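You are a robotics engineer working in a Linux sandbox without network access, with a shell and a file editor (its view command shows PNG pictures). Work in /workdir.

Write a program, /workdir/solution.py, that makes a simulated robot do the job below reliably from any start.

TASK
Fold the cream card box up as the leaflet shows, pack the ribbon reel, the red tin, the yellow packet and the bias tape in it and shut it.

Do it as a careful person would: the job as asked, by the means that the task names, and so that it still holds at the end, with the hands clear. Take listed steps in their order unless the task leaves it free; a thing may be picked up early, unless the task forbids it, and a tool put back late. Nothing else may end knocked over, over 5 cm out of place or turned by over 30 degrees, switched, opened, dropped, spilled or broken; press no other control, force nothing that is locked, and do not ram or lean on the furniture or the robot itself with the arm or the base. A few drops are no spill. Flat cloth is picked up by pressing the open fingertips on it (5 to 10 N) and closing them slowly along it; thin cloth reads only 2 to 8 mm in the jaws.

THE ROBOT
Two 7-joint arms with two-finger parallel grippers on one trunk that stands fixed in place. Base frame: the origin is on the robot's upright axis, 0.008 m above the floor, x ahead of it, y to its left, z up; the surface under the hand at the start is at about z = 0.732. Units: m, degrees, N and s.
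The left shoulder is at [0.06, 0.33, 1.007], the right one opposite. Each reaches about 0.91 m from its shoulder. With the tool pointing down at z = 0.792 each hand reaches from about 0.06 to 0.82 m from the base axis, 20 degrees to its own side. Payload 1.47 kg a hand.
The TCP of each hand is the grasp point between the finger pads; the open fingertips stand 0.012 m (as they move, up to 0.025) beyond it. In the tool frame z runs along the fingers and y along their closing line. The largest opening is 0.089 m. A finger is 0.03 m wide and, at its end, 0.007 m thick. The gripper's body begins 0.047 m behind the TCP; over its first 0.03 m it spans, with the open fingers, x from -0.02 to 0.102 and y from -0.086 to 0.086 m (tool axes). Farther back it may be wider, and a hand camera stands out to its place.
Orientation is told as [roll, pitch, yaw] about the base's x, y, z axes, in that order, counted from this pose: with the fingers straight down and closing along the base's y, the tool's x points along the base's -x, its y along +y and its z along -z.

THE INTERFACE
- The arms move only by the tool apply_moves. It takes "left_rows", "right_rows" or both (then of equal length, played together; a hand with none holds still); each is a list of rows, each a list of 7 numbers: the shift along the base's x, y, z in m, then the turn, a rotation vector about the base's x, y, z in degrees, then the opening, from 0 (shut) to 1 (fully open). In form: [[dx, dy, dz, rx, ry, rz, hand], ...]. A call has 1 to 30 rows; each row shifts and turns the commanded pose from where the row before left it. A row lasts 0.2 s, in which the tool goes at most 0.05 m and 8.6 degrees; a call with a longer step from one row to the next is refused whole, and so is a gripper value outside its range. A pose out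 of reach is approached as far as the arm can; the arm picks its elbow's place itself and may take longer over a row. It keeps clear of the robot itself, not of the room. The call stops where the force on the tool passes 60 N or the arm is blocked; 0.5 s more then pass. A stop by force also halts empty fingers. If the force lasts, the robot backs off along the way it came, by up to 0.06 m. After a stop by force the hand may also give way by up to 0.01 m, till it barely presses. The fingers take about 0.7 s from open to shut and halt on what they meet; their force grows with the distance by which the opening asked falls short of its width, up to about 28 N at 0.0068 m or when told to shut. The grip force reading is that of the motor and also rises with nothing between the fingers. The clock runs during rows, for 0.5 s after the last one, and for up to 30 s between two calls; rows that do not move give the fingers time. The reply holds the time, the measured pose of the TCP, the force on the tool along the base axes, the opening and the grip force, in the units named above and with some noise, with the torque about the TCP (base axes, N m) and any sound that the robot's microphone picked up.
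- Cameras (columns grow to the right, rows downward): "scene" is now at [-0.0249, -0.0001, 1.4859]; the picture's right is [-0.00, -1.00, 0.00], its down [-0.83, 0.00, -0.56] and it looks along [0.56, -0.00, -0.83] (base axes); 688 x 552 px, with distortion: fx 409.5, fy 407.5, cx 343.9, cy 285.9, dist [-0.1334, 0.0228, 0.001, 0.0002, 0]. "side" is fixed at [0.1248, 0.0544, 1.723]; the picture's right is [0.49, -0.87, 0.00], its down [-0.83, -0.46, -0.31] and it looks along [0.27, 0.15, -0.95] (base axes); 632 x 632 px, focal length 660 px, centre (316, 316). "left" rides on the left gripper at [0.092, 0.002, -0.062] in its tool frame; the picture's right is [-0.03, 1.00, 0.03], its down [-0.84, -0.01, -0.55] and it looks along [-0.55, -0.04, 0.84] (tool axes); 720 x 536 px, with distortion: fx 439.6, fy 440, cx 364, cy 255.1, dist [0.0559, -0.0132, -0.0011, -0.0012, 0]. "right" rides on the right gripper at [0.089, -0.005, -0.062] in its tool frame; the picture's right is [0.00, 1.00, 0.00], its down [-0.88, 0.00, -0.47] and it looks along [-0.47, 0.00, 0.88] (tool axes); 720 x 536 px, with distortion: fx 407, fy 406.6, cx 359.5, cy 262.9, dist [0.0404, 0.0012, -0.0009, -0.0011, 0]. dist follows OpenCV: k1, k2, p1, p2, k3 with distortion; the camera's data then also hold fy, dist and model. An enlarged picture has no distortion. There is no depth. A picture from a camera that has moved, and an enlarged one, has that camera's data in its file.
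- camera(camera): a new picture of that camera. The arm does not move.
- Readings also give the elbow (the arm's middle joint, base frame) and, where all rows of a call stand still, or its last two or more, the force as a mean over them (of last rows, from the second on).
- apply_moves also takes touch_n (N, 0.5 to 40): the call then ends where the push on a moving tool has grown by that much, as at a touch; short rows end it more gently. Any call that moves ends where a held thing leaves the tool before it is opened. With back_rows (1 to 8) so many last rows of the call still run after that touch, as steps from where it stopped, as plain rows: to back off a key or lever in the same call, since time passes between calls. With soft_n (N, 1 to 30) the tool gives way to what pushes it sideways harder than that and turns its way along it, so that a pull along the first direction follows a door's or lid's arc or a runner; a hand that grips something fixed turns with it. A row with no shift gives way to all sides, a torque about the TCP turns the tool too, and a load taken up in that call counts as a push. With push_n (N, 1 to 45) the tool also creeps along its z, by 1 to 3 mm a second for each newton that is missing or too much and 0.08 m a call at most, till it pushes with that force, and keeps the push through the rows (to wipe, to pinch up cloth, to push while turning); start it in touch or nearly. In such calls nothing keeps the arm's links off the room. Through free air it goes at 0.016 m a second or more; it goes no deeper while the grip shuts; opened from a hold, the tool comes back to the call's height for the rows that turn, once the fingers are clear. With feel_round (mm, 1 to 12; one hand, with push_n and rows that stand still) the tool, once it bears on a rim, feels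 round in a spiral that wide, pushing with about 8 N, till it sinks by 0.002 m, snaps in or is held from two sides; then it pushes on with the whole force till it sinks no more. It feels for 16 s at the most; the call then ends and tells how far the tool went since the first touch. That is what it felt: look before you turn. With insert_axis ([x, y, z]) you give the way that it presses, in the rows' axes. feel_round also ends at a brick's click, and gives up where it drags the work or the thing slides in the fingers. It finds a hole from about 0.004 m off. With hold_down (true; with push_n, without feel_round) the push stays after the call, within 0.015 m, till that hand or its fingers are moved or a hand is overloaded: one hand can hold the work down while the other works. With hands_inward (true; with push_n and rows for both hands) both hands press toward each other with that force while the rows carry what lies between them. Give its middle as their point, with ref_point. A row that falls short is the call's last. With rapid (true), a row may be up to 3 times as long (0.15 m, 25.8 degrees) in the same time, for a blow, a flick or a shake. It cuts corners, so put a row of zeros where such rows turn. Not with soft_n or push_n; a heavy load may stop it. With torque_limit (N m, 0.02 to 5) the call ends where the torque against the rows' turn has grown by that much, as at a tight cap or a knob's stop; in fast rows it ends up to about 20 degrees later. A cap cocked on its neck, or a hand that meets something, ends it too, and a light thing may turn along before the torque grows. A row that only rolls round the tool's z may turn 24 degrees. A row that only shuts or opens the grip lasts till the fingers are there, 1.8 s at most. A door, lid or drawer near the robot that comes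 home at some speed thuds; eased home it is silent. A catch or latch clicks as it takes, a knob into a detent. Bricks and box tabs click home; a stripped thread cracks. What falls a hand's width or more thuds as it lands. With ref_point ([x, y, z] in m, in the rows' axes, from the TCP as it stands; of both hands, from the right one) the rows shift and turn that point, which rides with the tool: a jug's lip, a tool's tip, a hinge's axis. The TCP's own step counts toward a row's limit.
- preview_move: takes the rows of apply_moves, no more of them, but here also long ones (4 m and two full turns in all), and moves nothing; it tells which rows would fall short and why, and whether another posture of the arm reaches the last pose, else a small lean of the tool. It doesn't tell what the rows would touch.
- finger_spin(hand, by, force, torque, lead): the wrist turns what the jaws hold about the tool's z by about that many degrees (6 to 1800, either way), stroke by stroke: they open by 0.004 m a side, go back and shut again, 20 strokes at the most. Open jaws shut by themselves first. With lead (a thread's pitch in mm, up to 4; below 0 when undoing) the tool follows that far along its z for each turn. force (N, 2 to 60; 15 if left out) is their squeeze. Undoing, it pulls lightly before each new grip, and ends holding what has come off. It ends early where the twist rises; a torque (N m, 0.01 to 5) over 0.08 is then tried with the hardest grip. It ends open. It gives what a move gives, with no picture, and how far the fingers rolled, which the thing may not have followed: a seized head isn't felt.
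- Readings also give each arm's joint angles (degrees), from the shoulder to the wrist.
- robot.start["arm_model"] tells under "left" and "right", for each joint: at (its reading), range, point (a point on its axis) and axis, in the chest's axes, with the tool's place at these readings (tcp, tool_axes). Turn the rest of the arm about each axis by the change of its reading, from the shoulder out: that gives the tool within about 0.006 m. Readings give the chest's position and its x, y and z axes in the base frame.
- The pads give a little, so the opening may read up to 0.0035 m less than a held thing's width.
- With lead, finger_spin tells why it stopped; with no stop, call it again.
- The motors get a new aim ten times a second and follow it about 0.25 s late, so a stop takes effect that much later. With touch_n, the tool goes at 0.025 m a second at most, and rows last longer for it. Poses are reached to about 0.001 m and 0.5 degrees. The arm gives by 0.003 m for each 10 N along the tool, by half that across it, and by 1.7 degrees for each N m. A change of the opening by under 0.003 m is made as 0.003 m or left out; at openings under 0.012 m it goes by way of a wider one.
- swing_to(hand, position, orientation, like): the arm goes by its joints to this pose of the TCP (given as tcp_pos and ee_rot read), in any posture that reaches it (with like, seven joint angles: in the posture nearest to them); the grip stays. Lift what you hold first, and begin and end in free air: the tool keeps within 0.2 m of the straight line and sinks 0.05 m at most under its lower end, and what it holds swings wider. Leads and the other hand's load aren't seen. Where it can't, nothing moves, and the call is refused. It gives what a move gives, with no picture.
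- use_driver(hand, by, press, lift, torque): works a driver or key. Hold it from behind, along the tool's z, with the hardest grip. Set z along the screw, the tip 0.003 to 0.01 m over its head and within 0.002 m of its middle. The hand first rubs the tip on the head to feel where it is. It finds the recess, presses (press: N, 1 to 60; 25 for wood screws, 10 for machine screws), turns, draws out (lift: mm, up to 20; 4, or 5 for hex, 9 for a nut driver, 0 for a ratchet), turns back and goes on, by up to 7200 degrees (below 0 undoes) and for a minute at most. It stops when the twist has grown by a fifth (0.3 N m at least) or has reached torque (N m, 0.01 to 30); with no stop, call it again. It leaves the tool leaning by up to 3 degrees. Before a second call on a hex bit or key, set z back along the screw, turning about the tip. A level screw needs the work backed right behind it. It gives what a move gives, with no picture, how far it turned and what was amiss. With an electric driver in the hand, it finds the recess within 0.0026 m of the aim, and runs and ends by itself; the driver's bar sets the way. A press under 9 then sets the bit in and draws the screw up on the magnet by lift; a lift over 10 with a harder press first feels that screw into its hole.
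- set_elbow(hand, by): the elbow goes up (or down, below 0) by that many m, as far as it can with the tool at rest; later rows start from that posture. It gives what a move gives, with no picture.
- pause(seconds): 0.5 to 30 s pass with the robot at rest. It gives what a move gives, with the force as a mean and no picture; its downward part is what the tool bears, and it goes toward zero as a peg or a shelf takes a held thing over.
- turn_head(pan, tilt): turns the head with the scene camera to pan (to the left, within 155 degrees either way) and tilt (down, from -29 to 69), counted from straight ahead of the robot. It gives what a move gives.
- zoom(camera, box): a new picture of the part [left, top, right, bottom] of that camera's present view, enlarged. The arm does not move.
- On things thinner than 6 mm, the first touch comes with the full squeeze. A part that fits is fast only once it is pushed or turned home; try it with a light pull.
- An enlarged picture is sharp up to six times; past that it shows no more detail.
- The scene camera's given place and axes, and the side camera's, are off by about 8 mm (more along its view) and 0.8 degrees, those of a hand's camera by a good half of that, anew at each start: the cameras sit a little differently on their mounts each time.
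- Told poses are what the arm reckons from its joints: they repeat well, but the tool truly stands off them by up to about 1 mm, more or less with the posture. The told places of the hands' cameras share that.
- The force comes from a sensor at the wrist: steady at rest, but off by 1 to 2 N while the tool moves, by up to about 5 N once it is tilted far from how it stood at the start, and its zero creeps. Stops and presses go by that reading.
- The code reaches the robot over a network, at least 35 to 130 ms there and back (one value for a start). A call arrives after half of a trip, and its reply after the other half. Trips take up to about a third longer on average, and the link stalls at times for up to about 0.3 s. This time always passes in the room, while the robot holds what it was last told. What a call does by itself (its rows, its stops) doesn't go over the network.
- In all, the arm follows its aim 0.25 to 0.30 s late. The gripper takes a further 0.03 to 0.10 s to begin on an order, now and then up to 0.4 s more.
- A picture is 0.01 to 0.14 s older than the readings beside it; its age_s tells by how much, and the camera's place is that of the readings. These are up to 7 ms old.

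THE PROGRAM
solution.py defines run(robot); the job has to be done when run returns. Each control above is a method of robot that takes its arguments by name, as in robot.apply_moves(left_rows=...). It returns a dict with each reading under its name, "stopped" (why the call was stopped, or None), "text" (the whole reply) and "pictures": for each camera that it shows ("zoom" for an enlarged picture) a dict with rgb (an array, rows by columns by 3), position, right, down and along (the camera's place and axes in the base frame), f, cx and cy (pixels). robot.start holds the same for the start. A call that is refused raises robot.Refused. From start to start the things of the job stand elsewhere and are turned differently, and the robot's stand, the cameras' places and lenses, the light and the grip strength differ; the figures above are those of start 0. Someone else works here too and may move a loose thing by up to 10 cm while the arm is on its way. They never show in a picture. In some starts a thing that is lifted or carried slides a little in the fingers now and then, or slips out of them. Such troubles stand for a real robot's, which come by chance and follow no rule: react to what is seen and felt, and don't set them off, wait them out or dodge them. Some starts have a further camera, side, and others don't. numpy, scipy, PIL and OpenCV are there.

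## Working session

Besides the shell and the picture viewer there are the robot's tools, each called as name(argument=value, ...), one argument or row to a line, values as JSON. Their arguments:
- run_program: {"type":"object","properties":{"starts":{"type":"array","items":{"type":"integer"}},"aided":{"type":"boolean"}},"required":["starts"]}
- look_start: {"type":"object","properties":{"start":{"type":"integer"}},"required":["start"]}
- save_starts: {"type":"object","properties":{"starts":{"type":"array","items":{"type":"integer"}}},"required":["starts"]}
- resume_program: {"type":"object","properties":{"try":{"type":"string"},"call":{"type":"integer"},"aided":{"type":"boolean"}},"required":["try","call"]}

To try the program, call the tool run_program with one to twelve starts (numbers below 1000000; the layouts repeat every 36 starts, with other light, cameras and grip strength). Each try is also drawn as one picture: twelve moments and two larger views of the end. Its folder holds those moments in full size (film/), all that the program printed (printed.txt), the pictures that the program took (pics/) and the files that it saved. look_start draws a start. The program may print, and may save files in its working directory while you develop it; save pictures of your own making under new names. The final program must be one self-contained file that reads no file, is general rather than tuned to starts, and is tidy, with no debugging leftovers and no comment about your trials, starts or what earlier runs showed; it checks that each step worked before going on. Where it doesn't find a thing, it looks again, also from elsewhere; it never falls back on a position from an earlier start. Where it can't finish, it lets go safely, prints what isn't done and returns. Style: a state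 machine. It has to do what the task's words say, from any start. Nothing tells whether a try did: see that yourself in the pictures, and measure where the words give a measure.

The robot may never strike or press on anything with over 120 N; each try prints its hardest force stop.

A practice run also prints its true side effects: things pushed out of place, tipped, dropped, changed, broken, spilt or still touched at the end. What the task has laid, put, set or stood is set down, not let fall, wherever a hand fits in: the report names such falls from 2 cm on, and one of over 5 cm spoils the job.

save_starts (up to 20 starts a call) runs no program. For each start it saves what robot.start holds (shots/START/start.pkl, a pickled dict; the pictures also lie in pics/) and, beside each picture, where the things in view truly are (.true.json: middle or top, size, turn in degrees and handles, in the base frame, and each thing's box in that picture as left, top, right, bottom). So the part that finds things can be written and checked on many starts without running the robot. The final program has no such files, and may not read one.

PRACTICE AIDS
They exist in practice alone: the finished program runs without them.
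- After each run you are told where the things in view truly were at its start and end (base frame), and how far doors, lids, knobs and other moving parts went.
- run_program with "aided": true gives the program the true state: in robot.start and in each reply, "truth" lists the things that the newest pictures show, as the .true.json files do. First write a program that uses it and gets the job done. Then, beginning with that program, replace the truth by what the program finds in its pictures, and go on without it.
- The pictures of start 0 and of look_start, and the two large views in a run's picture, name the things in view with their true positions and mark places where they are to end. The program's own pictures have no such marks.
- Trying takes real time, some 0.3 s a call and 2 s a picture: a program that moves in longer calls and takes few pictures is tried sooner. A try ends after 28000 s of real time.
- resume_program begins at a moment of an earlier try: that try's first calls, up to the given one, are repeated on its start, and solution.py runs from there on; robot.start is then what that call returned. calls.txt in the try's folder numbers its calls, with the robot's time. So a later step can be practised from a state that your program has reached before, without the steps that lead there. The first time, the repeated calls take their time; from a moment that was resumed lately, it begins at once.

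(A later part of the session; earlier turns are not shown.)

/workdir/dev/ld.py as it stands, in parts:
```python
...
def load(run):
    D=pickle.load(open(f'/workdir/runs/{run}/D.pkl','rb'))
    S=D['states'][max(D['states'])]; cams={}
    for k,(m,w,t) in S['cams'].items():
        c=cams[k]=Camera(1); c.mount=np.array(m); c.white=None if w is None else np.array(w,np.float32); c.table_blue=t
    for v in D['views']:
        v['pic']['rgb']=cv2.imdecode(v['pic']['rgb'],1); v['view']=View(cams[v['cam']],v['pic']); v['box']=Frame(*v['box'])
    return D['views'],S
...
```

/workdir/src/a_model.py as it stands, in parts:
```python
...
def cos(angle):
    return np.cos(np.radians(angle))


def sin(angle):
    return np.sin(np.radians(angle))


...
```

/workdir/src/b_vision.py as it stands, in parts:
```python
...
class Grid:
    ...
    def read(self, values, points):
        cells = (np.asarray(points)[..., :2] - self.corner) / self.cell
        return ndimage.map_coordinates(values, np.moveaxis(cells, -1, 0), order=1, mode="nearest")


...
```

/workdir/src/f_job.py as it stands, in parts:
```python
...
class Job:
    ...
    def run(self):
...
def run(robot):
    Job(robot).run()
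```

run_program(
  starts=[1000,1001,1002,1003,1004,1005,1006,1007,1008,1009,1010,1011],
)

```text
start 1000: the program ran to its end; ended at 733 s after 357 calls; force stops 0; side effects: none; picture: runs/115_start1000/film.png
truly, at the start (base frame, m): cream card box middle [0.602, 0.215, 0.739], turned -11.0 degrees; ribbon reel middle [0.366, -0.017, 0.748], turned -81.0 degrees; cream card box inside top [0.602, 0.216, 0.74], turned -11.0 degrees; red tin middle [0.468, -0.032, 0.746], turned -63.0 degrees; yellow packet middle [0.649, -0.203, 0.746], turned -12.0 degrees; bias tape middle [0.519, -0.153, 0.747], turned -174.0 degrees; cream card box left front ear middle [0.47, 0.131, 0.739], turned to -0.0 degrees (shut 90.0, open 0.0); cream card box left side middle [0.491, 0.236, 0.739], turned to -0.0 degrees (shut 90.0, open 0.0); cream card box inner wall middle [0.57, 0.05, 0.739], turned to -0.0 degrees (shut 90.0, open 0.0); cream card box front wall middle [0.581, 0.108, 0.739], turned to -0.0 degrees (shut 90.0, open 0.0); cream card box wall top middle [0.575, 0.079, 0.739], turned to -0.0 degrees (shut 90.0, open 0.0); cream card box left back ear middle [0.511, 0.342, 0.739], turned to 0.0 degrees (shut 90.0, open 0.0); cream card box back wall middle [0.622, 0.321, 0.739], turned to -0.0 degrees (shut 90.0, open 0.0); cream card box right front ear middle [0.692, 0.088, 0.739], turned to -0.0 degrees (shut 90.0, open 0.0); cream card box right side middle [0.713, 0.193, 0.739], turned to -0.0 degrees (shut 90.0, open 0.0); cream card box left lid wing middle [0.542, 0.445, 0.739], turned to 0.0 degrees (shut 90.0, open 0.0)
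truly, at the end (base frame, m): cream card box middle [0.485, 0.021, 0.739], turned 9.0 degrees; ribbon reel middle [0.509, 0.059, 0.751], turned -162.0 degrees; cream card box inside top [0.484, 0.023, 0.74], turned 9.0 degrees; red tin middle [0.443, 0.056, 0.749], turned -84.0 degrees; yellow packet middle [0.525, -0.004, 0.749], turned -81.0 degrees; bias tape middle [0.449, -0.01, 0.75], turned 99.0 degrees
truly, parts that move: cream card box left front ear turns from 90 (shut) to 0 (open) degrees: -0 at the start, -34.1 to 172 on the way, 89.6 at the end; cream card box left side turns from 90 (shut) to 0 (open) degrees: -0 at the start, -0.2 to 148.3 on the way, 89.5 at the end; cream card box inner wall turns from 90 (shut) to 0 (open) degrees: -0 at the start, -0 to 119 on the way, 95.4 at the end; cream card box front wall turns from 90 (shut) to 0 (open) degrees: -0 at the start, -0 to 90.7 on the way, 89.5 at the end; cream card box wall top turns from 90 (shut) to 0 (open) degrees: -0 at the start, -0 to 86.6 on the way, 83.8 at the end; cream card box left back ear turns from 90 (shut) to 0 (open) degrees: 0 at the start, -34 to 172 on the way, 89.4 at the end; cream card box back wall turns from 90 (shut) to 0 (open) degrees: -0 at the start, -0.1 to 90.5 on the way, 87.1 at the end; cream card box right front ear turns from 90 (shut) to 0 (open) degrees: -0 at the start, -31.7 to 172 on the way, 89.6 at the end
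The box is folded, packed and shut.

start 1001: the program ran to its end; ended at 756 s after 372 calls; force stops 0; side effects: none; picture: runs/115_start1001/film.png
truly, at the start (base frame, m): cream card box middle [0.409, 0.264, 0.746], turned -11.0 degrees; ribbon reel middle [0.372, -0.101, 0.754], turned -133.0 degrees; cream card box inside top [0.409, 0.266, 0.748], turned -11.0 degrees; red tin middle [0.337, 0.011, 0.753], turned -45.0 degrees; yellow packet middle [0.539, -0.013, 0.753], turned 15.0 degrees; bias tape middle [0.529, -0.127, 0.754], turned -68.0 degrees; cream card box right side middle [0.52, 0.243, 0.746], turned to -0.0 degrees (shut 90.0, open 0.0); cream card box right front ear middle [0.5, 0.137, 0.746], turned to -0.0 degrees (shut 90.0, open 0.0); leaflet middle [0.727, 0.262, 0.877], turned -78.0 degrees; cream card box right back ear middle [0.54, 0.349, 0.746], turned to 0.0 degrees (shut 90.0, open 0.0); cream card box front wall middle [0.389, 0.157, 0.746], turned to -0.0 degrees (shut 90.0, open 0.0); cream card box wall top middle [0.383, 0.128, 0.746], turned to -0.0 degrees (shut 90.0, open 0.0); cream card box back wall middle [0.429, 0.37, 0.746], turned to -0.0 degrees (shut 90.0, open 0.0); cream card box inner wall middle [0.378, 0.099, 0.746], turned to -0.0 degrees (shut 90.0, open 0.0); cream card box left side middle [0.298, 0.285, 0.746], turned to -0.0 degrees (shut 90.0, open 0.0); cream card box right lid wing middle [0.549, 0.456, 0.746], turned to 0.0 degrees (shut 90.0, open 0.0)
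truly, at the end (base frame, m): cream card box middle [0.382, 0.051, 0.746], turned -10.0 degrees; ribbon reel middle [0.42, 0.078, 0.757], turned -172.0 degrees; cream card box inside top [0.382, 0.053, 0.748], turned -10.0 degrees; red tin middle [0.355, 0.096, 0.756], turned -99.0 degrees; yellow packet middle [0.415, 0.014, 0.756], turned -99.0 degrees; bias tape middle [0.341, 0.033, 0.757], turned -99.0 degrees; cream card box left back ear middle [0.339, 0.138, 0.773], turned to 89.5 degrees (shut 90.0, open 0.0); cream card box back wall middle [0.396, 0.133, 0.773], turned to 87.7 degrees (shut 90.0, open 0.0)
truly, parts that move: cream card box right side turns from 90 (shut) to 0 (open) degrees: -0 at the start, -0 to 146.9 on the way, 89.6 at the end; cream card box right front ear turns from 90 (shut) to 0 (open) degrees: -0 at the start, -27.9 to 172 on the way, 89.6 at the end; cream card box right back ear turns from 90 (shut) to 0 (open) degrees: 0 at the start, -27.9 to 172 on the way, 89.4 at the end; cream card box front wall turns from 90 (shut) to 0 (open) degrees: -0 at the start, -0 to 90.6 on the way, 89.5 at the end; cream card box wall top turns from 90 (shut) to 0 (open) degrees: -0 at the start, -0 to 87.1 on the way, 83.8 at the end; cream card box back wall turns from 90 (shut) to 0 (open) degrees: -0 at the start, -0.1 to 90.5 on the way, 87.7 at the end; cream card box inner wall turns from 90 (shut) to 0 (open) degrees: -0 at the start, -0 to 130.6 on the way, 95.4 at the end; cream card box left side turns from 90 (shut) to 0 (open) degrees: -0 at the start, -0 to 146.9 on the way, 89.6 at the end
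Setback in packing the items: the bias tape is not in the fingers.
The box is folded, packed and shut.

start 1002: the program ran to its end; ended at 816 s after 379 calls; force stops 0; side effects: none; picture: runs/115_start1002/film.png
truly, at the start (base frame, m): cream card box middle [0.515, 0.163, 0.738], turned 31.0 degrees; ribbon reel middle [0.65, -0.173, 0.746], turned 179.0 degrees; cream card box inside top [0.514, 0.164, 0.739], turned 31.0 degrees; red tin middle [0.511, -0.152, 0.745], turned 54.0 degrees; yellow packet middle [0.583, -0.066, 0.745], turned -35.0 degrees; bias tape middle [0.725, -0.116, 0.745], turned -21.0 degrees; cream card box left back ear middle [0.363, 0.195, 0.738], turned to 0.0 degrees (shut 90.0, open 0.0); cream card box back wall middle [0.459, 0.255, 0.738], turned to -0.0 degrees (shut 90.0, open 0.0); cream card box left side middle [0.419, 0.103, 0.738], turned to -0.0 degrees (shut 90.0, open 0.0); cream card box left lid wing middle [0.316, 0.292, 0.738], turned to 0.0 degrees (shut 90.0, open 0.0); cream card box lid middle [0.405, 0.343, 0.738], turned to 0.0 degrees (shut 90.0, open 0.0); cream card box left front ear middle [0.475, 0.012, 0.738], turned to -0.0 degrees (shut 90.0, open 0.0); cream card box right back ear middle [0.555, 0.313, 0.738], turned to 0.0 degrees (shut 90.0, open 0.0); cream card box inner wall middle [0.603, 0.02, 0.738], turned to -0.0 degrees (shut 90.0, open 0.0); cream card box right side middle [0.612, 0.222, 0.738], turned to -0.0 degrees (shut 90.0, open 0.0); cream card box front wall middle [0.572, 0.07, 0.738], turned to -0.0 degrees (shut 90.0, open 0.0)
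truly, at the end (base frame, m): cream card box middle [0.454, 0.04, 0.738], turned 10.0 degrees; ribbon reel middle [0.48, 0.077, 0.749], turned -131.0 degrees; cream card box inside top [0.454, 0.041, 0.739], turned 10.0 degrees; red tin middle [0.413, 0.071, 0.748], turned 49.0 degrees; yellow packet middle [0.496, 0.013, 0.748], turned -80.0 degrees; bias tape middle [0.419, 0.007, 0.748], turned -80.0 degrees
truly, parts that move: cream card box left back ear turns from 90 (shut) to 0 (open) degrees: 0 at the start, -27.9 to 172 on the way, 89.4 at the end; cream card box back wall turns from 90 (shut) to 0 (open) degrees: -0 at the start, -0.1 to 90.5 on the way, 87.1 at the end; cream card box left side turns from 90 (shut) to 0 (open) degrees: -0 at the start, -0 to 146.9 on the way, 89.4 at the end; cream card box left lid wing turns from 90 (shut) to 0 (open) degrees: 0 at the start, 0 to 154.1 on the way, 91.1 at the end; cream card box lid turns from 90 (shut) to 0 (open) degrees: 0 at the start, 0 to 92.9 on the way, 92.9 at the end; cream card box left front ear turns from 90 (shut) to 0 (open) degrees: -0 at the start, -27.9 to 172 on the way, 89.6 at the end; cream card box right back ear turns from 90 (shut) to 0 (open) degrees: 0 at the start, -37.2 to 171.3 on the way, 89.4 at the end; cream card box inner wall turns from 90 (shut) to 0 (open) degrees: -0 at the start, -0 to 125.8 on the way, 94.5 at the end
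Setback in packing the items: the fingers met something beside the ribbon reel.
The box is folded, packed and shut.

start 1003: the program ran to its end; ended at 735 s after 330 calls; force stops 0; side effects: none; picture: runs/115_start1003/film.png
truly, at the start (base frame, m): cream card box middle [0.474, 0.109, 0.739], turned 11.0 degrees; ribbon reel middle [0.457, -0.121, 0.748], turned 83.0 degrees; cream card box inside top [0.474, 0.111, 0.741], turned 11.0 degrees; red tin middle [0.577, -0.229, 0.747], turned -110.0 degrees; yellow packet middle [0.48, -0.236, 0.747], turned -163.0 degrees; bias tape middle [0.345, -0.244, 0.747], turned -7.0 degrees; cream card box front wall middle [0.496, 0.003, 0.739], turned to -0.0 degrees (shut 90.0, open 0.0); cream card box left side middle [0.363, 0.087, 0.739], turned to -0.0 degrees (shut 90.0, open 0.0); cream card box wall top middle [0.501, -0.026, 0.739], turned to -0.0 degrees (shut 90.0, open 0.0); cream card box left front ear middle [0.385, -0.018, 0.739], turned to -0.0 degrees (shut 90.0, open 0.0); cream card box back wall middle [0.453, 0.215, 0.739], turned to -0.0 degrees (shut 90.0, open 0.0); cream card box right side middle [0.585, 0.132, 0.739], turned to -0.0 degrees (shut 90.0, open 0.0); cream card box inner wall middle [0.507, -0.055, 0.739], turned to -0.0 degrees (shut 90.0, open 0.0); cream card box left back ear middle [0.342, 0.192, 0.739], turned to 0.0 degrees (shut 90.0, open 0.0); cream card box right front ear middle [0.606, 0.026, 0.739], turned to -0.0 degrees (shut 90.0, open 0.0); cream card box right back ear middle [0.564, 0.237, 0.739], turned to 0.0 degrees (shut 90.0, open 0.0)
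truly, at the end (base frame, m): cream card box middle [0.445, 0.039, 0.739], turned 5.0 degrees; ribbon reel middle [0.473, 0.073, 0.751], turned 59.0 degrees; cream card box inside top [0.445, 0.041, 0.741], turned 5.0 degrees; red tin middle [0.406, 0.075, 0.75], turned -119.0 degrees; yellow packet middle [0.486, 0.009, 0.75], turned 95.0 degrees; bias tape middle [0.408, 0.009, 0.75], turned -84.0 degrees; cream card box left back ear middle [0.381, 0.112, 0.766], turned to 89.5 degrees (shut 90.0, open 0.0)
truly, parts that move: cream card box front wall turns from 90 (shut) to 0 (open) degrees: -0 at the start, -0.1 to 90.6 on the way, 89.5 at the end; cream card box left side turns from 90 (shut) to 0 (open) degrees: -0 at the start, -0 to 149.2 on the way, 89.6 at the end; cream card box wall top turns from 90 (shut) to 0 (open) degrees: -0 at the start, -0 to 89.9 on the way, 86.6 at the end; cream card box left front ear turns from 90 (shut) to 0 (open) degrees: -0 at the start, -38.4 to 171.6 on the way, 89.6 at the end; cream card box back wall turns from 90 (shut) to 0 (open) degrees: -0 at the start, -0.1 to 90.5 on the way, 87.2 at the end; cream card box right side turns from 90 (shut) to 0 (open) degrees: -0 at the start, -0 to 151.5 on the way, 90 at the end; cream card box inner wall turns from 90 (shut) to 0 (open) degrees: -0 at the start, -0 to 126.1 on the way, 92.6 at the end; cream card box left back ear turns from 90 (shut) to 0 (open) degrees: 0 at the start, -38.3 to 171.2 on the way, 89.5 at the end
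The box is folded, packed and shut.

start 1004: the program ran to its end; ended at 801 s after 390 calls; force stops 0; side effects: none; picture: runs/115_start1004/film.png
truly, at the start (base frame, m): cream card box middle [0.481, 0.097, 0.741], turned 9.0 degrees; ribbon reel middle [0.625, -0.047, 0.749], turned -126.0 degrees; cream card box inside top [0.48, 0.099, 0.742], turned 9.0 degrees; red tin middle [0.541, -0.151, 0.748], turned 27.0 degrees; yellow packet middle [0.776, -0.068, 0.748], turned 22.0 degrees; bias tape middle [0.633, -0.142, 0.749], turned -101.0 degrees; cream card box back wall middle [0.464, 0.204, 0.741], turned to -0.0 degrees (shut 90.0, open 0.0); cream card box right back ear middle [0.576, 0.221, 0.741], turned to 0.0 degrees (shut 90.0, open 0.0); cream card box left back ear middle [0.353, 0.187, 0.741], turned to 0.0 degrees (shut 90.0, open 0.0); cream card box lid middle [0.449, 0.306, 0.741], turned to 0.0 degrees (shut 90.0, open 0.0); cream card box right side middle [0.593, 0.114, 0.741], turned to -0.0 degrees (shut 90.0, open 0.0); cream card box left side middle [0.369, 0.08, 0.741], turned to -0.0 degrees (shut 90.0, open 0.0); cream card box right lid wing middle [0.55, 0.325, 0.741], turned to 0.0 degrees (shut 90.0, open 0.0); cream card box left lid wing middle [0.347, 0.294, 0.741], turned to 0.0 degrees (shut 90.0, open 0.0); cream card box front wall middle [0.497, -0.01, 0.741], turned to -0.0 degrees (shut 90.0, open 0.0); cream card box right front ear middle [0.609, 0.008, 0.741], turned to -0.0 degrees (shut 90.0, open 0.0)
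truly, at the end (base frame, m): cream card box middle [0.479, 0.025, 0.741], turned 10.0 degrees; ribbon reel middle [0.503, 0.061, 0.752], turned -130.0 degrees; cream card box inside top [0.479, 0.027, 0.742], turned 10.0 degrees; red tin middle [0.436, 0.057, 0.751], turned 20.0 degrees; yellow packet middle [0.521, -0.003, 0.751], turned -81.0 degrees; bias tape middle [0.444, -0.008, 0.752], turned -80.0 degrees
truly, parts that move: cream card box back wall turns from 90 (shut) to 0 (open) degrees: -0 at the start, -0.1 to 90.5 on the way, 87.2 at the end; cream card box right back ear turns from 90 (shut) to 0 (open) degrees: 0 at the start, -42.1 to 172 on the way, 89.5 at the end; cream card box left back ear turns from 90 (shut) to 0 (open) degrees: 0 at the start, -43.1 to 172 on the way, 89.4 at the end; cream card box lid turns from 90 (shut) to 0 (open) degrees: 0 at the start, 0 to 93.4 on the way, 93.4 at the end; cream card box right side turns from 90 (shut) to 0 (open) degrees: -0 at the start, -0 to 150.3 on the way, 89.9 at the end; cream card box left side turns from 90 (shut) to 0 (open) degrees: -0 at the start, -0 to 150.5 on the way, 89.5 at the end; cream card box right lid wing turns from 90 (shut) to 0 (open) degrees: 0 at the start, 0 to 155.2 on the way, 91.9 at the end; cream card box left lid wing turns from 90 (shut) to 0 (open) degrees: 0 at the start, 0 to 156.4 on the way, 92.4 at the end
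Setback in packing the items: the bias tape is not in the fingers.
The box is folded, packed and shut.

start 1005: the program ran to its end; ended at 773 s after 366 calls; force stops 0; side effects: none; picture: runs/115_start1005/film.png
truly, at the start (base frame, m): cream card box middle [0.653, 0.178, 0.734], turned -24.0 degrees; ribbon reel middle [0.5, 0.004, 0.742], turned 54.0 degrees; cream card box inside top [0.654, 0.18, 0.735], turned -24.0 degrees; red tin middle [0.431, 0.065, 0.741], turned 66.0 degrees; yellow packet middle [0.413, -0.068, 0.74], turned -68.0 degrees; bias tape middle [0.624, -0.162, 0.741], turned 37.0 degrees; cream card box left front ear middle [0.506, 0.125, 0.734], turned to -0.0 degrees (shut 90.0, open 0.0); cream card box left side middle [0.55, 0.224, 0.734], turned to -0.0 degrees (shut 90.0, open 0.0); cream card box front wall middle [0.61, 0.079, 0.734], turned to -0.0 degrees (shut 90.0, open 0.0); cream card box left back ear middle [0.593, 0.322, 0.734], turned to 0.0 degrees (shut 90.0, open 0.0); cream card box wall top middle [0.598, 0.052, 0.734], turned to -0.0 degrees (shut 90.0, open 0.0); cream card box inner wall middle [0.586, 0.025, 0.734], turned to -0.0 degrees (shut 90.0, open 0.0); cream card box back wall middle [0.697, 0.277, 0.734], turned to -0.0 degrees (shut 90.0, open 0.0); cream card box left lid wing middle [0.646, 0.416, 0.734], turned to 0.0 degrees (shut 90.0, open 0.0); cream card box right front ear middle [0.713, 0.034, 0.734], turned to -0.0 degrees (shut 90.0, open 0.0); cream card box right side middle [0.757, 0.133, 0.734], turned to -0.0 degrees (shut 90.0, open 0.0)
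truly, at the end (base frame, m): cream card box middle [0.499, -0.04, 0.734], turned -4.0 degrees; ribbon reel middle [0.533, -0.009, 0.745], turned 35.0 degrees; cream card box inside top [0.499, -0.038, 0.735], turned -4.0 degrees; red tin middle [0.467, 0.003, 0.744], turned 17.0 degrees; yellow packet middle [0.534, -0.073, 0.743], turned -94.0 degrees; bias tape middle [0.458, -0.064, 0.744], turned -94.0 degrees
truly, parts that move: cream card box left front ear turns from 90 (shut) to 0 (open) degrees: -0 at the start, -26.7 to 172 on the way, 89.6 at the end; cream card box left side turns from 90 (shut) to 0 (open) degrees: -0 at the start, -0 to 145.8 on the way, 89.3 at the end; cream card box front wall turns from 90 (shut) to 0 (open) degrees: -0 at the start, -0 to 90.8 on the way, 89.5 at the end; cream card box left back ear turns from 90 (shut) to 0 (open) degrees: 0 at the start, -26.7 to 172 on the way, 89.4 at the end; cream card box wall top turns from 90 (shut) to 0 (open) degrees: -0 at the start, -0 to 85.8 on the way, 83.5 at the end; cream card box inner wall turns from 90 (shut) to 0 (open) degrees: -0 at the start, -0 to 121.1 on the way, 95.7 at the end; cream card box back wall turns from 90 (shut) to 0 (open) degrees: -0 at the start, -0.1 to 90.5 on the way, 87.1 at the end; cream card box left lid wing turns from 90 (shut) to 0 (open) degrees: 0 at the start, 0 to 151.2 on the way, 89.5 at the end
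The box is folded, packed and shut.

start 1006: the program ran to its end; ended at 668 s after 315 calls; force stops 0; side effects: none; picture: runs/115_start1006/film.png
truly, at the start (base frame, m): cream card box middle [0.413, 0.151, 0.733], turned 13.0 degrees; ribbon reel middle [0.53, -0.082, 0.742], turned -133.0 degrees; cream card box inside top [0.413, 0.153, 0.734], turned 13.0 degrees; red tin middle [0.357, -0.206, 0.74], turned -50.0 degrees; yellow packet middle [0.478, -0.18, 0.74], turned -26.0 degrees; bias tape middle [0.282, -0.149, 0.741], turned 116.0 degrees; cream card box right back ear middle [0.5, 0.281, 0.733], turned to 0.0 degrees (shut 90.0, open 0.0); cream card box right side middle [0.523, 0.176, 0.733], turned to -0.0 degrees (shut 90.0, open 0.0); leaflet middle [0.745, 0.097, 0.864], turned -90.0 degrees; cream card box right front ear middle [0.547, 0.071, 0.733], turned to -0.0 degrees (shut 90.0, open 0.0); cream card box right lid wing middle [0.466, 0.383, 0.733], turned to 0.0 degrees (shut 90.0, open 0.0); cream card box back wall middle [0.389, 0.257, 0.733], turned to -0.0 degrees (shut 90.0, open 0.0); cream card box lid middle [0.367, 0.357, 0.733], turned to 0.0 degrees (shut 90.0, open 0.0); cream card box front wall middle [0.437, 0.046, 0.733], turned to -0.0 degrees (shut 90.0, open 0.0); cream card box wall top middle [0.443, 0.016, 0.733], turned to -0.0 degrees (shut 90.0, open 0.0); cream card box inner wall middle [0.45, -0.012, 0.733], turned to -0.0 degrees (shut 90.0, open 0.0)
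truly, at the end (base frame, m): cream card box middle [0.458, 0.001, 0.733], turned 8.0 degrees; ribbon reel middle [0.482, 0.038, 0.745], turned -132.0 degrees; cream card box inside top [0.458, 0.002, 0.734], turned 8.0 degrees; red tin middle [0.415, 0.036, 0.743], turned -56.0 degrees; yellow packet middle [0.496, -0.023, 0.743], turned -82.0 degrees; bias tape middle [0.421, -0.03, 0.744], turned 98.0 degrees
truly, parts that move: cream card box right back ear turns from 90 (shut) to 0 (open) degrees: 0 at the start, -43.5 to 172 on the way, 90.1 at the end; cream card box right side turns from 90 (shut) to 0 (open) degrees: -0 at the start, -0 to 150.7 on the way, 89.5 at the end; cream card box right front ear turns from 90 (shut) to 0 (open) degrees: -0 at the start, -43.5 to 171.2 on the way, 89.6 at the end; cream card box right lid wing turns from 90 (shut) to 0 (open) degrees: 0 at the start, 0 to 154.4 on the way, 91.5 at the end; cream card box back wall turns from 90 (shut) to 0 (open) degrees: -0 at the start, -0.1 to 90.5 on the way, 87.1 at the end; cream card box lid turns from 90 (shut) to 0 (open) degrees: 0 at the start, -0.4 to 93.8 on the way, 93.8 at the end; cream card box front wall turns from 90 (shut) to 0 (open) degrees: -0 at the start, -0 to 90.6 on the way, 89.5 at the end; cream card box wall top turns from 90 (shut) to 0 (open) degrees: -0 at the start, -0.1 to 88.4 on the way, 85 at the end
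The box is folded, packed and shut.

start 1007: the program ran to its end; ended at 758 s after 362 calls; force stops 0; side effects: none; picture: runs/115_start1007/film.png
truly, at the start (base frame, m): cream card box middle [0.605, 0.188, 0.75], turned -12.0 degrees; ribbon reel middle [0.367, -0.092, 0.758], turned -85.0 degrees; cream card box inside top [0.605, 0.19, 0.751], turned -12.0 degrees; red tin middle [0.554, -0.087, 0.757], turned 169.0 degrees; yellow packet middle [0.549, -0.228, 0.757], turned 15.0 degrees; bias tape middle [0.388, 0.013, 0.757], turned -119.0 degrees; cream card box left side middle [0.494, 0.211, 0.75], turned to -0.0 degrees (shut 90.0, open 0.0); cream card box left front ear middle [0.473, 0.106, 0.75], turned to -0.0 degrees (shut 90.0, open 0.0); cream card box left back ear middle [0.515, 0.316, 0.75], turned to 0.0 degrees (shut 90.0, open 0.0); cream card box inner wall middle [0.571, 0.024, 0.75], turned to -0.0 degrees (shut 90.0, open 0.0); cream card box front wall middle [0.583, 0.082, 0.75], turned to -0.0 degrees (shut 90.0, open 0.0); cream card box back wall middle [0.626, 0.294, 0.75], turned to -0.0 degrees (shut 90.0, open 0.0); cream card box wall top middle [0.577, 0.053, 0.75], turned to -0.0 degrees (shut 90.0, open 0.0); cream card box left lid wing middle [0.547, 0.419, 0.75], turned to 0.0 degrees (shut 90.0, open 0.0); cream card box lid middle [0.647, 0.395, 0.75], turned to -0.0 degrees (shut 90.0, open 0.0); cream card box right side middle [0.716, 0.166, 0.75], turned to -0.0 degrees (shut 90.0, open 0.0)
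truly, at the end (base frame, m): cream card box middle [0.504, -0.019, 0.75], turned 5.0 degrees; ribbon reel middle [0.533, 0.017, 0.761], turned -154.0 degrees; cream card box inside top [0.504, -0.017, 0.751], turned 5.0 degrees; red tin middle [0.464, 0.017, 0.76], turned 159.0 degrees; yellow packet middle [0.543, -0.048, 0.76], turned -85.0 degrees; bias tape middle [0.465, -0.049, 0.76], turned -85.0 degrees
truly, parts that move: cream card box left side turns from 90 (shut) to 0 (open) degrees: -0 at the start, -0 to 147 on the way, 89.5 at the end; cream card box left front ear turns from 90 (shut) to 0 (open) degrees: -0 at the start, -28.4 to 172 on the way, 89.6 at the end; cream card box left back ear turns from 90 (shut) to 0 (open) degrees: 0 at the start, -28.4 to 172 on the way, 89.4 at the end; cream card box inner wall turns from 90 (shut) to 0 (open) degrees: -0 at the start, -0 to 113.3 on the way, 95 at the end; cream card box front wall turns from 90 (shut) to 0 (open) degrees: -0 at the start, -0 to 90.7 on the way, 89.5 at the end; cream card box back wall turns from 90 (shut) to 0 (open) degrees: -0 at the start, -0.1 to 90.5 on the way, 87.1 at the end; cream card box wall top turns from 90 (shut) to 0 (open) degrees: -0 at the start, -0 to 87.3 on the way, 84.2 at the end; cream card box left lid wing turns from 90 (shut) to 0 (open) degrees: 0 at the start, 0 to 156.4 on the way, 92.2 at the end
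The box is folded, packed and shut.

start 1008: the program ran to its end; ended at 736 s after 355 calls; force stops 0; side effects: none; picture: runs/115_start1008/film.png
truly, at the start (base frame, m): cream card box middle [0.425, 0.212, 0.734], turned 13.0 degrees; ribbon reel middle [0.315, 0.028, 0.741], turned 18.0 degrees; cream card box inside top [0.425, 0.214, 0.735], turned 13.0 degrees; red tin middle [0.535, -0.102, 0.741], turned 76.0 degrees; yellow packet middle [0.322, -0.1, 0.741], turned 95.0 degrees; bias tape middle [0.414, -0.05, 0.741], turned 48.0 degrees; cream card box inner wall middle [0.462, 0.049, 0.734], turned to -0.0 degrees (shut 90.0, open 0.0); cream card box front wall middle [0.449, 0.107, 0.734], turned to -0.0 degrees (shut 90.0, open 0.0); cream card box left side middle [0.315, 0.187, 0.734], turned to -0.0 degrees (shut 90.0, open 0.0); cream card box wall top middle [0.456, 0.077, 0.734], turned to -0.0 degrees (shut 90.0, open 0.0); cream card box back wall middle [0.401, 0.318, 0.734], turned to -0.0 degrees (shut 90.0, open 0.0); cream card box right side middle [0.536, 0.237, 0.734], turned to -0.0 degrees (shut 90.0, open 0.0); cream card box left front ear middle [0.339, 0.082, 0.734], turned to -0.0 degrees (shut 90.0, open 0.0); cream card box left back ear middle [0.291, 0.292, 0.734], turned to 0.0 degrees (shut 90.0, open 0.0); cream card box right front ear middle [0.559, 0.132, 0.734], turned to -0.0 degrees (shut 90.0, open 0.0); cream card box right back ear middle [0.512, 0.342, 0.734], turned to 0.0 degrees (shut 90.0, open 0.0)
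truly, at the end (base frame, m): cream card box middle [0.442, 0.044, 0.734], turned 4.0 degrees; ribbon reel middle [0.47, 0.08, 0.744], turned -53.0 degrees; cream card box inside top [0.442, 0.046, 0.735], turned 4.0 degrees; red tin middle [0.405, 0.081, 0.744], turned 51.0 degrees; yellow packet middle [0.481, 0.013, 0.744], turned 95.0 degrees; bias tape middle [0.405, 0.015, 0.744], turned 95.0 degrees; cream card box left back ear middle [0.378, 0.118, 0.761], turned to 89.6 degrees (shut 90.0, open 0.0)
truly, parts that move: cream card box inner wall turns from 90 (shut) to 0 (open) degrees: -0 at the start, -0 to 125.2 on the way, 94.9 at the end; cream card box front wall turns from 90 (shut) to 0 (open) degrees: -0 at the start, -0 to 90.6 on the way, 89.5 at the end; cream card box left side turns from 90 (shut) to 0 (open) degrees: -0 at the start, -0 to 147.1 on the way, 89.1 at the end; cream card box wall top turns from 90 (shut) to 0 (open) degrees: -0 at the start, -0.4 to 87 on the way, 84.3 at the end; cream card box back wall turns from 90 (shut) to 0 (open) degrees: -0 at the start, -0.1 to 90.5 on the way, 87.2 at the end; cream card box right side turns from 90 (shut) to 0 (open) degrees: -0 at the start, -0 to 147.4 on the way, 89.4 at the end; cream card box left front ear turns from 90 (shut) to 0 (open) degrees: -0 at the start, -29.1 to 172 on the way, 89.6 at the end; cream card box left back ear turns from 90 (shut) to 0 (open) degrees: 0 at the start, -29.1 to 172 on the way, 89.6 at the end
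The box is folded, packed and shut.

start 1009: the program ran to its end; ended at 727 s after 353 calls; force stops 0; side effects: none; picture: runs/115_start1009/film.png
truly, at the start (base frame, m): cream card box middle [0.367, 0.105, 0.736], turned -10.0 degrees; ribbon reel middle [0.571, 0.061, 0.744], turned 15.0 degrees; cream card box inside top [0.367, 0.107, 0.737], turned -10.0 degrees; red tin middle [0.493, -0.163, 0.743], turned 102.0 degrees; yellow packet middle [0.285, -0.112, 0.742], turned -165.0 degrees; bias tape middle [0.363, -0.152, 0.743], turned -47.0 degrees; cream card box back wall middle [0.385, 0.212, 0.736], turned to -0.0 degrees (shut 90.0, open 0.0); cream card box inner wall middle [0.339, -0.06, 0.736], turned to -0.0 degrees (shut 90.0, open 0.0); cream card box right back ear middle [0.497, 0.192, 0.736], turned to 0.0 degrees (shut 90.0, open 0.0); cream card box right front ear middle [0.46, -0.02, 0.736], turned to -0.0 degrees (shut 90.0, open 0.0); cream card box lid middle [0.403, 0.313, 0.736], turned to 0.0 degrees (shut 90.0, open 0.0); cream card box wall top middle [0.344, -0.031, 0.736], turned to -0.0 degrees (shut 90.0, open 0.0); cream card box right lid wing middle [0.504, 0.299, 0.736], turned to 0.0 degrees (shut 90.0, open 0.0); cream card box right side middle [0.479, 0.086, 0.736], turned to -0.0 degrees (shut 90.0, open 0.0); cream card box left back ear middle [0.274, 0.23, 0.736], turned to 0.0 degrees (shut 90.0, open 0.0); cream card box front wall middle [0.349, -0.002, 0.736], turned to -0.0 degrees (shut 90.0, open 0.0)
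truly, at the end (base frame, m): cream card box middle [0.441, 0.041, 0.736], turned 6.0 degrees; ribbon reel middle [0.468, 0.076, 0.747], turned -70.0 degrees; cream card box inside top [0.441, 0.042, 0.737], turned 6.0 degrees; red tin middle [0.401, 0.077, 0.746], turned 93.0 degrees; yellow packet middle [0.48, 0.014, 0.745], turned -84.0 degrees; bias tape middle [0.403, 0.011, 0.746], turned -83.0 degrees
truly, parts that move: cream card box back wall turns from 90 (shut) to 0 (open) degrees: -0 at the start, -0.1 to 90.5 on the way, 87 at the end; cream card box inner wall turns from 90 (shut) to 0 (open) degrees: -0 at the start, -0 to 136.5 on the way, 99.3 at the end; cream card box right back ear turns from 90 (shut) to 0 (open) degrees: 0 at the start, -54.2 to 172 on the way, 89.5 at the end; cream card box right front ear turns from 90 (shut) to 0 (open) degrees: -0 at the start, -54.2 to 171.2 on the way, 89.6 at the end; cream card box lid turns from 90 (shut) to 0 (open) degrees: 0 at the start, -0.1 to 93.2 on the way, 93.2 at the end; cream card box wall top turns from 90 (shut) to 0 (open) degrees: -0 at the start, -0 to 82.6 on the way, 79.8 at the end; cream card box right lid wing turns from 90 (shut) to 0 (open) degrees: 0 at the start, 0 to 153.3 on the way, 89.7 at the end; cream card box right side turns from 90 (shut) to 0 (open) degrees: -0 at the start, -0 to 153.6 on the way, 91.4 at the end
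The box is folded, packed and shut.

start 1010: the program ran to its end; ended at 755 s after 364 calls; force stops 0; side effects: none; picture: runs/115_start1010/film.png
truly, at the start (base frame, m): cream card box middle [0.477, 0.15, 0.741], turned -21.0 degrees; ribbon reel middle [0.411, -0.101, 0.75], turned -56.0 degrees; cream card box inside top [0.478, 0.152, 0.743], turned -21.0 degrees; red tin middle [0.637, -0.136, 0.749], turned -115.0 degrees; yellow packet middle [0.664, -0.063, 0.748], turned -173.0 degrees; bias tape middle [0.553, -0.077, 0.749], turned -84.0 degrees; cream card box left side middle [0.371, 0.19, 0.741], turned to -0.0 degrees (shut 90.0, open 0.0); cream card box front wall middle [0.439, 0.049, 0.741], turned to -0.0 degrees (shut 90.0, open 0.0); cream card box left front ear middle [0.333, 0.09, 0.741], turned to -0.0 degrees (shut 90.0, open 0.0); cream card box wall top middle [0.428, 0.021, 0.741], turned to -0.0 degrees (shut 90.0, open 0.0); cream card box inner wall middle [0.418, -0.007, 0.741], turned to -0.0 degrees (shut 90.0, open 0.0); cream card box back wall middle [0.515, 0.251, 0.741], turned to -0.0 degrees (shut 90.0, open 0.0); cream card box right side middle [0.583, 0.11, 0.741], turned to -0.0 degrees (shut 90.0, open 0.0); cream card box left back ear middle [0.409, 0.291, 0.741], turned to 0.0 degrees (shut 90.0, open 0.0); cream card box right front ear middle [0.545, 0.009, 0.741], turned to -0.0 degrees (shut 90.0, open 0.0); cream card box right back ear middle [0.621, 0.211, 0.741], turned to 0.0 degrees (shut 90.0, open 0.0)
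truly, at the end (base frame, m): cream card box middle [0.413, 0.048, 0.741], turned 1.0 degrees; ribbon reel middle [0.443, 0.075, 0.753], turned -83.0 degrees; cream card box inside top [0.413, 0.05, 0.743], turned 1.0 degrees; red tin middle [0.377, 0.085, 0.752], turned -129.0 degrees; yellow packet middle [0.45, 0.015, 0.751], turned 91.0 degrees; bias tape middle [0.376, 0.019, 0.752], turned -89.0 degrees; cream card box left back ear middle [0.355, 0.126, 0.768], turned to 89.6 degrees (shut 90.0, open 0.0); cream card box back wall middle [0.413, 0.131, 0.768], turned to 87.7 degrees (shut 90.0, open 0.0)
truly, parts that move: cream card box left side turns from 90 (shut) to 0 (open) degrees: -0 at the start, -0 to 146.8 on the way, 89.4 at the end; cream card box front wall turns from 90 (shut) to 0 (open) degrees: -0 at the start, -0 to 90.6 on the way, 89.5 at the end; cream card box left front ear turns from 90 (shut) to 0 (open) degrees: -0 at the start, -27.9 to 172 on the way, 89.6 at the end; cream card box wall top turns from 90 (shut) to 0 (open) degrees: -0 at the start, -0 to 88 on the way, 84.9 at the end; cream card box inner wall turns from 90 (shut) to 0 (open) degrees: -0 at the start, -0 to 110.9 on the way, 94.3 at the end; cream card box back wall turns from 90 (shut) to 0 (open) degrees: -0 at the start, -0.1 to 90.5 on the way, 87.7 at the end; cream card box right side turns from 90 (shut) to 0 (open) degrees: -0 at the start, -0 to 149.7 on the way, 89 at the end; cream card box left back ear turns from 90 (shut) to 0 (open) degrees: 0 at the start, -27.9 to 172 on the way, 89.6 at the end
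Setback in packing the items: the move was stopped: stopped in row 4 (right hand): the held thing left the tool; the commanded pose is now the measured one.
The box is folded, packed and shut.

start 1011: the program ran to its end; ended at 713 s after 344 calls; force stops 0; side effects: none; picture: runs/115_start1011/film.png
truly, at the start (base frame, m): cream card box middle [0.369, 0.229, 0.733], turned -16.0 degrees; ribbon reel middle [0.29, -0.122, 0.741], turned 103.0 degrees; cream card box inside top [0.37, 0.23, 0.734], turned -16.0 degrees; red tin middle [0.473, -0.182, 0.74], turned -79.0 degrees; yellow packet middle [0.356, -0.061, 0.74], turned 173.0 degrees; bias tape middle [0.263, -0.006, 0.74], turned 80.0 degrees; cream card box right side middle [0.478, 0.196, 0.733], turned to -0.0 degrees (shut 90.0, open 0.0); cream card box right back ear middle [0.508, 0.3, 0.733], turned to 0.0 degrees (shut 90.0, open 0.0); cream card box back wall middle [0.4, 0.332, 0.733], turned to -0.0 degrees (shut 90.0, open 0.0); cream card box right front ear middle [0.447, 0.093, 0.733], turned to -0.0 degrees (shut 90.0, open 0.0); cream card box right lid wing middle [0.528, 0.405, 0.733], turned to 0.0 degrees (shut 90.0, open 0.0); leaflet middle [0.724, 0.185, 0.864], turned -89.0 degrees; cream card box front wall middle [0.338, 0.125, 0.733], turned to -0.0 degrees (shut 90.0, open 0.0); cream card box lid middle [0.429, 0.431, 0.733], turned to 0.0 degrees (shut 90.0, open 0.0); cream card box wall top middle [0.33, 0.096, 0.733], turned to -0.0 degrees (shut 90.0, open 0.0); cream card box left side middle [0.261, 0.261, 0.733], turned to -0.0 degrees (shut 90.0, open 0.0)
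truly, at the end (base frame, m): cream card box middle [0.473, 0.039, 0.733], turned 14.0 degrees; ribbon reel middle [0.497, 0.077, 0.744], turned 73.0 degrees; cream card box inside top [0.473, 0.04, 0.734], turned 14.0 degrees; red tin middle [0.43, 0.069, 0.743], turned -81.0 degrees; yellow packet middle [0.517, 0.017, 0.743], turned 104.0 degrees; bias tape middle [0.442, 0.004, 0.743], turned 103.0 degrees
truly, parts that move: cream card box right side turns from 90 (shut) to 0 (open) degrees: -0 at the start, -0 to 151.5 on the way, 90.4 at the end; cream card box right back ear turns from 90 (shut) to 0 (open) degrees: 0 at the start, -46.7 to 172 on the way, 89.5 at the end; cream card box back wall turns from 90 (shut) to 0 (open) degrees: -0 at the start, -0.1 to 90.5 on the way, 87.1 at the end; cream card box right front ear turns from 90 (shut) to 0 (open) degrees: -0 at the start, -46.7 to 171.9 on the way, 89.6 at the end; cream card box right lid wing turns from 90 (shut) to 0 (open) degrees: 0 at the start, 0 to 152.9 on the way, 90.5 at the end; cream card box front wall turns from 90 (shut) to 0 (open) degrees: -0 at the start, -0 to 90.6 on the way, 89.5 at the end; cream card box lid turns from 90 (shut) to 0 (open) degrees: 0 at the start, 0 to 92.7 on the way, 92.7 at the end; cream card box wall top turns from 90 (shut) to 0 (open) degrees: -0 at the start, -0 to 85.5 on the way, 83.3 at the end
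The box is folded, packed and shut.
```

```bash
cd /workdir; ls runs/115_start1000/film runs/115_start1000/pics | tail -22; cat > dev/ends.py <<'E'
import sys,glob,json,numpy as np,cv2
from PIL import Image,ImageDraw
# ends.py RUN: for each try, last look into the open box, last hand look at the shut box
T=[]
for d in sorted(glob.glob(f'/workdir/runs/{sys.argv[1]}_*')):
    P=sorted(glob.glob(d+'/pics/*_right.png'))
    t=Image.new('RGB',(480,180))
    t.paste(Image.open(P[-3]).resize((240,179)),(0,0)); t.paste(Image.open(P[-1]).resize((240,179)),(240,0))
    ImageDraw.Draw(t).text((3,3),d.split('start')[-1],fill=(255,0,0)); T.append(t)
M=Image.new('RGB',(480*3,180*((len(T)+2)//3)))
for i,t in enumerate(T): M.paste(t,(480*(i%3),180*(i//3)))
M.save('/workdir/m.png')
E
python3 dev/ends.py 115
```

```text
336_right.json
336_right.png
339_right.json
339_right.png
348_right.json
348_right.png
351_right.json
351_right.png
354_right.json
354_right.png
364_right.json
364_right.png
367_right.json
367_right.png
370_right.json
370_right.png
380_right.json
380_right.png
382_right.json
382_right.png
404_right.json
404_right.png
```

View /workdir/m.png

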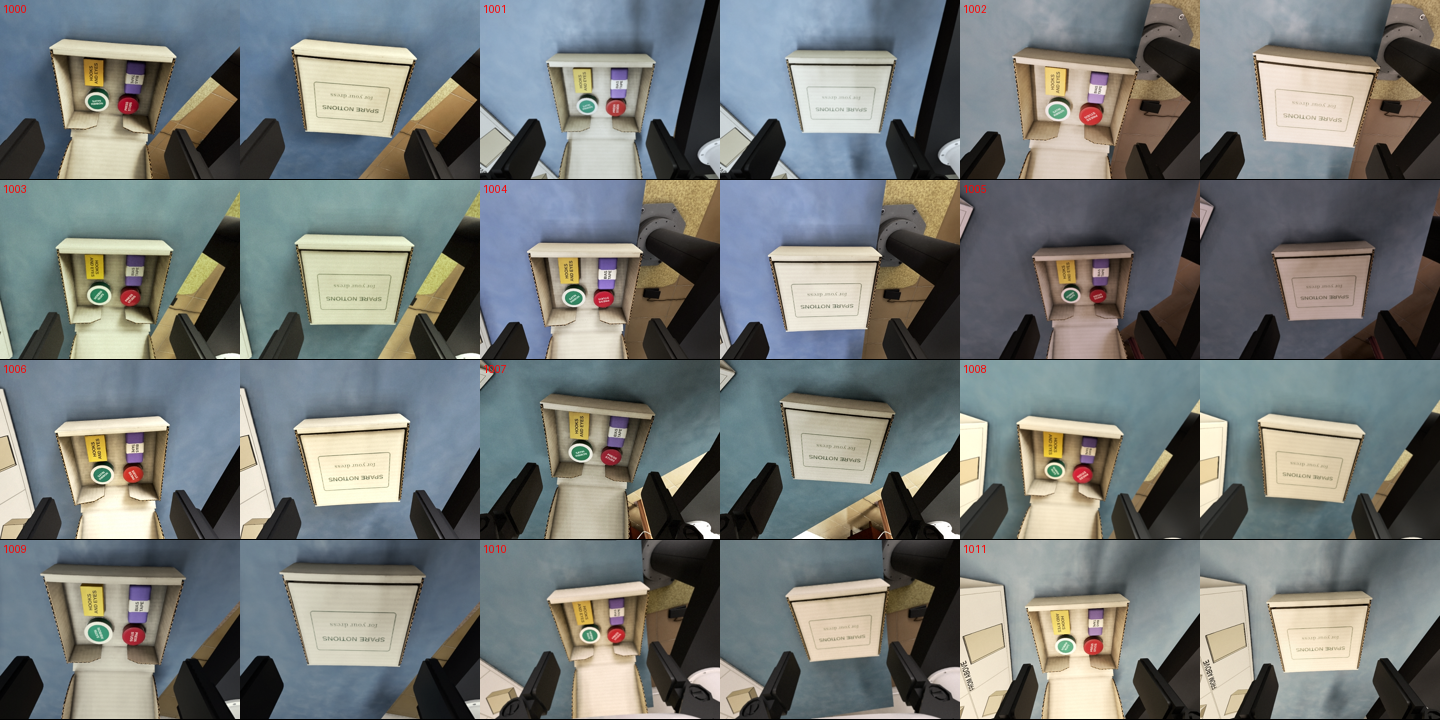

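```bash
cd /workdir && cat > /tmp/leaf.py <<'E'
import pickle,glob,cv2,numpy as np
from PIL import Image,ImageDraw
T=[]
for d in sorted(glob.glob('/workdir/runs/113_*')+glob.glob('/workdir/runs/108_*'))[::2]:
    V=pickle.load(open(d+'/D.pkl','rb'))['views']; v=V[0]; t=v['truth'].get('leaflet')
    if not t: continue
    rgb=cv2.imdecode(v['pic']['rgb'],1); p=v['pic']
    c=np.array(t['centre']); a=np.radians(t['yaw']); r=np.array([np.cos(a),np.sin(a),0]); back=np.array([-np.sin(a),np.cos(a),0])
    up=np.sin(np.radians(27))*back+np.cos(np.radians(27))*np.array([0,0,1])
    X,Y=np.meshgrid(np.linspace(-.23,.23,345),np.linspace(.19,-.17,270)); P=c+X[...,None]*r+Y[...,None]*up
    R=np.array([p['right'],p['down'],p['along']]); q=(P.reshape(-1,3)-p['position'])@R.T
    px,_=cv2.projectPoints(q,np.zeros(3),np.zeros(3),np.array([[p['f'],0,p['cx']],[0,p['fy'],p['cy']],[0,0,1.]]),np.array(p['dist'],float))
    im=Image.fromarray(cv2.remap(rgb,px.reshape(270,345,2).astype(np.float32),None,cv2.INTER_CUBIC)); ImageDraw.Draw(im).text((2,2),d[-3:],fill=(255,0,0)); T.append(im)
M=Image.new('RGB',(345*4,270*((len(T)+3)//4)))
for i,t in enumerate(T): M.paste(t,(345*(i%4),270*(i//4)))
M.save('/workdir/m.png')
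E
python3 /tmp/leaf.py; grep -n -B3 -A3 -i "left the tool" runs/115_start1010/calls.txt | cut -c1-200; sed -n 250,254p runs/115_start1010/calls.txt | cut -c1-200
```

```text
250 531.5 s apply_moves
251 532.6 s apply_moves
252 536.2 s apply_moves
253 538.4 s apply_moves
254 545.0 s apply_movesTraceback (most recent call last):
    fh = fp.fileno()
         ^^^^^^^^^
AttributeError: '_idat' object has no attribute 'fileno'

During handling of the above exception, another exception occurred:

Traceback (most recent call last):
  File "/tmp/leaf.py", line 16, in <module>
    M.save('/workdir/m.png')
    ~~~~~~^^^^^^^^^^^^^^^^^^
ValueError: cannot write empty image
```

View /workdir/m.png

```bash
cd /workdir && python3 - <<'E'
import pickle,json,glob
V=pickle.load(open('runs/113_start222/D.pkl','rb'))['views']; print(list(V[0]['truth'])[-8:], 'leaflet' in V[-1]['truth'])
n=0
for s in range(36):
    ok=[f for f in glob.glob(f'shots/{s}/pics/*.true.json') if 'leaflet' in open(f).read()]
    n+=bool(ok)
print(n, ok[:1])
E
```

```text
['cream card box lid', 'cream card box left back ear', 'cream card box back wall', 'cream card box right lid wing', 'cream card box inner wall', 'cream card box left side', 'cream card box wall top', 'cream card box right back ear'] True
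4 []
```

```bash
cd /workdir && sed -i "s/t=v\['truth'\].get('leaflet')/t=V[-1]['truth'].get('leaflet')/; s/\[::2\]:/:/; s/^M=Image.new/T=T[:12]; M=Image.new/" /tmp/leaf.py && python3 /tmp/leaf.py
```

```text
(no output)
```

View /workdir/m.png

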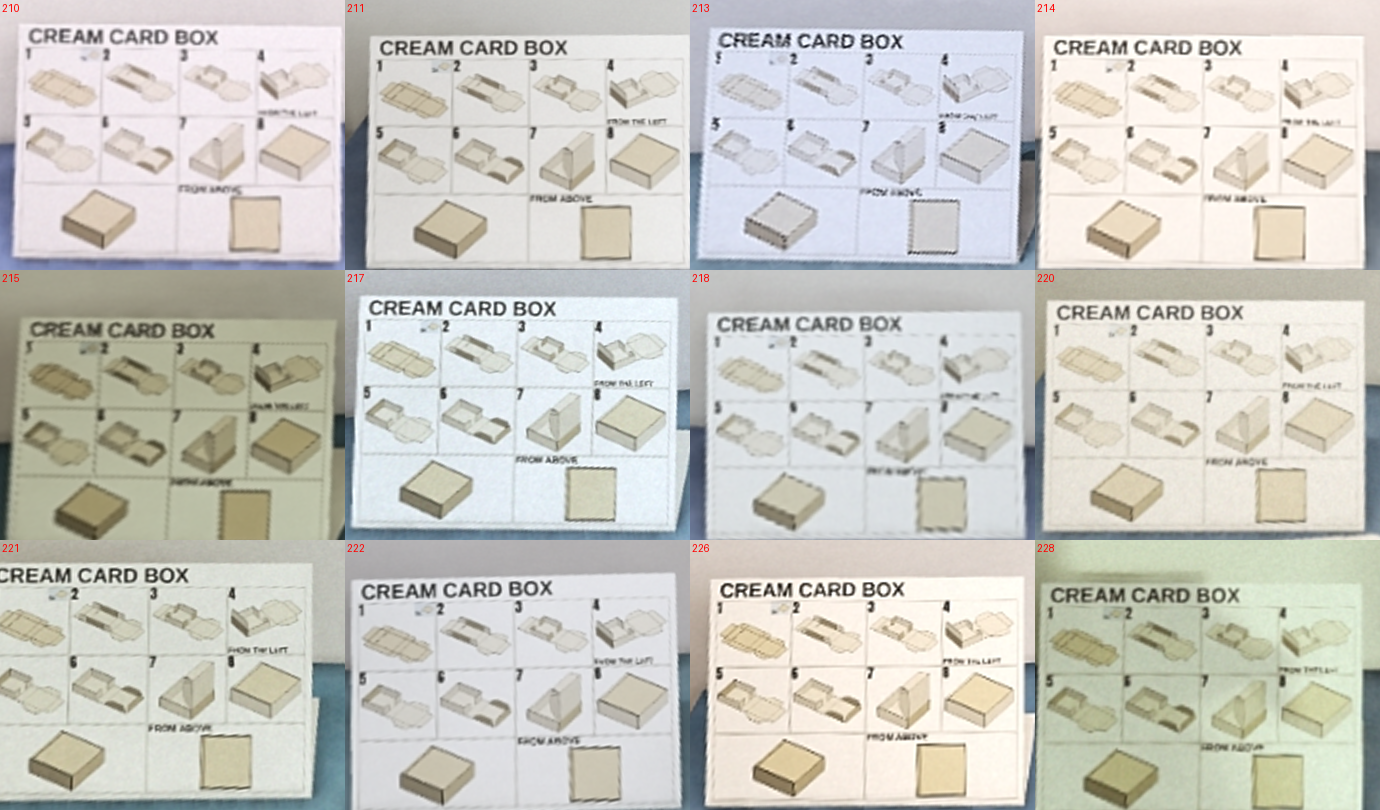

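```bash
cd /workdir && cat > dev/setb.py <<'E'
import sys,glob
from PIL import Image,ImageDraw
# setb.py run...: pictures round the last recovery overview
T=[]
for r in sys.argv[1:]:
    P=sorted(glob.glob(f'/workdir/runs/{r}/pics/*.png')); S=[i for i,p in enumerate(P) if 'scene' in p]; i=S[-1]
    t=Image.new('RGB',(1200,224))
    for k,j in enumerate((S[-2],i-1,i,i+2)):
        im=Image.open(P[j]); im=im.crop((200,150,560,419)) if 'scene' in P[j] else im
        im=im.resize((300,224)); ImageDraw.Draw(im).text((3,3),r[-4:]+' '+P[j][-13:],fill=(255,0,0)); t.paste(im,(300*k,0))
    T.append(t)
M=Image.new('RGB',(1200,224*len(T)))
for i,t in enumerate(T): M.paste(t,(0,224*i))
M.save('/workdir/m.png')
E
python3 dev/setb.py 115_start1001 115_start1002 115_start1004 115_start1010
```

```text
(no output)
```

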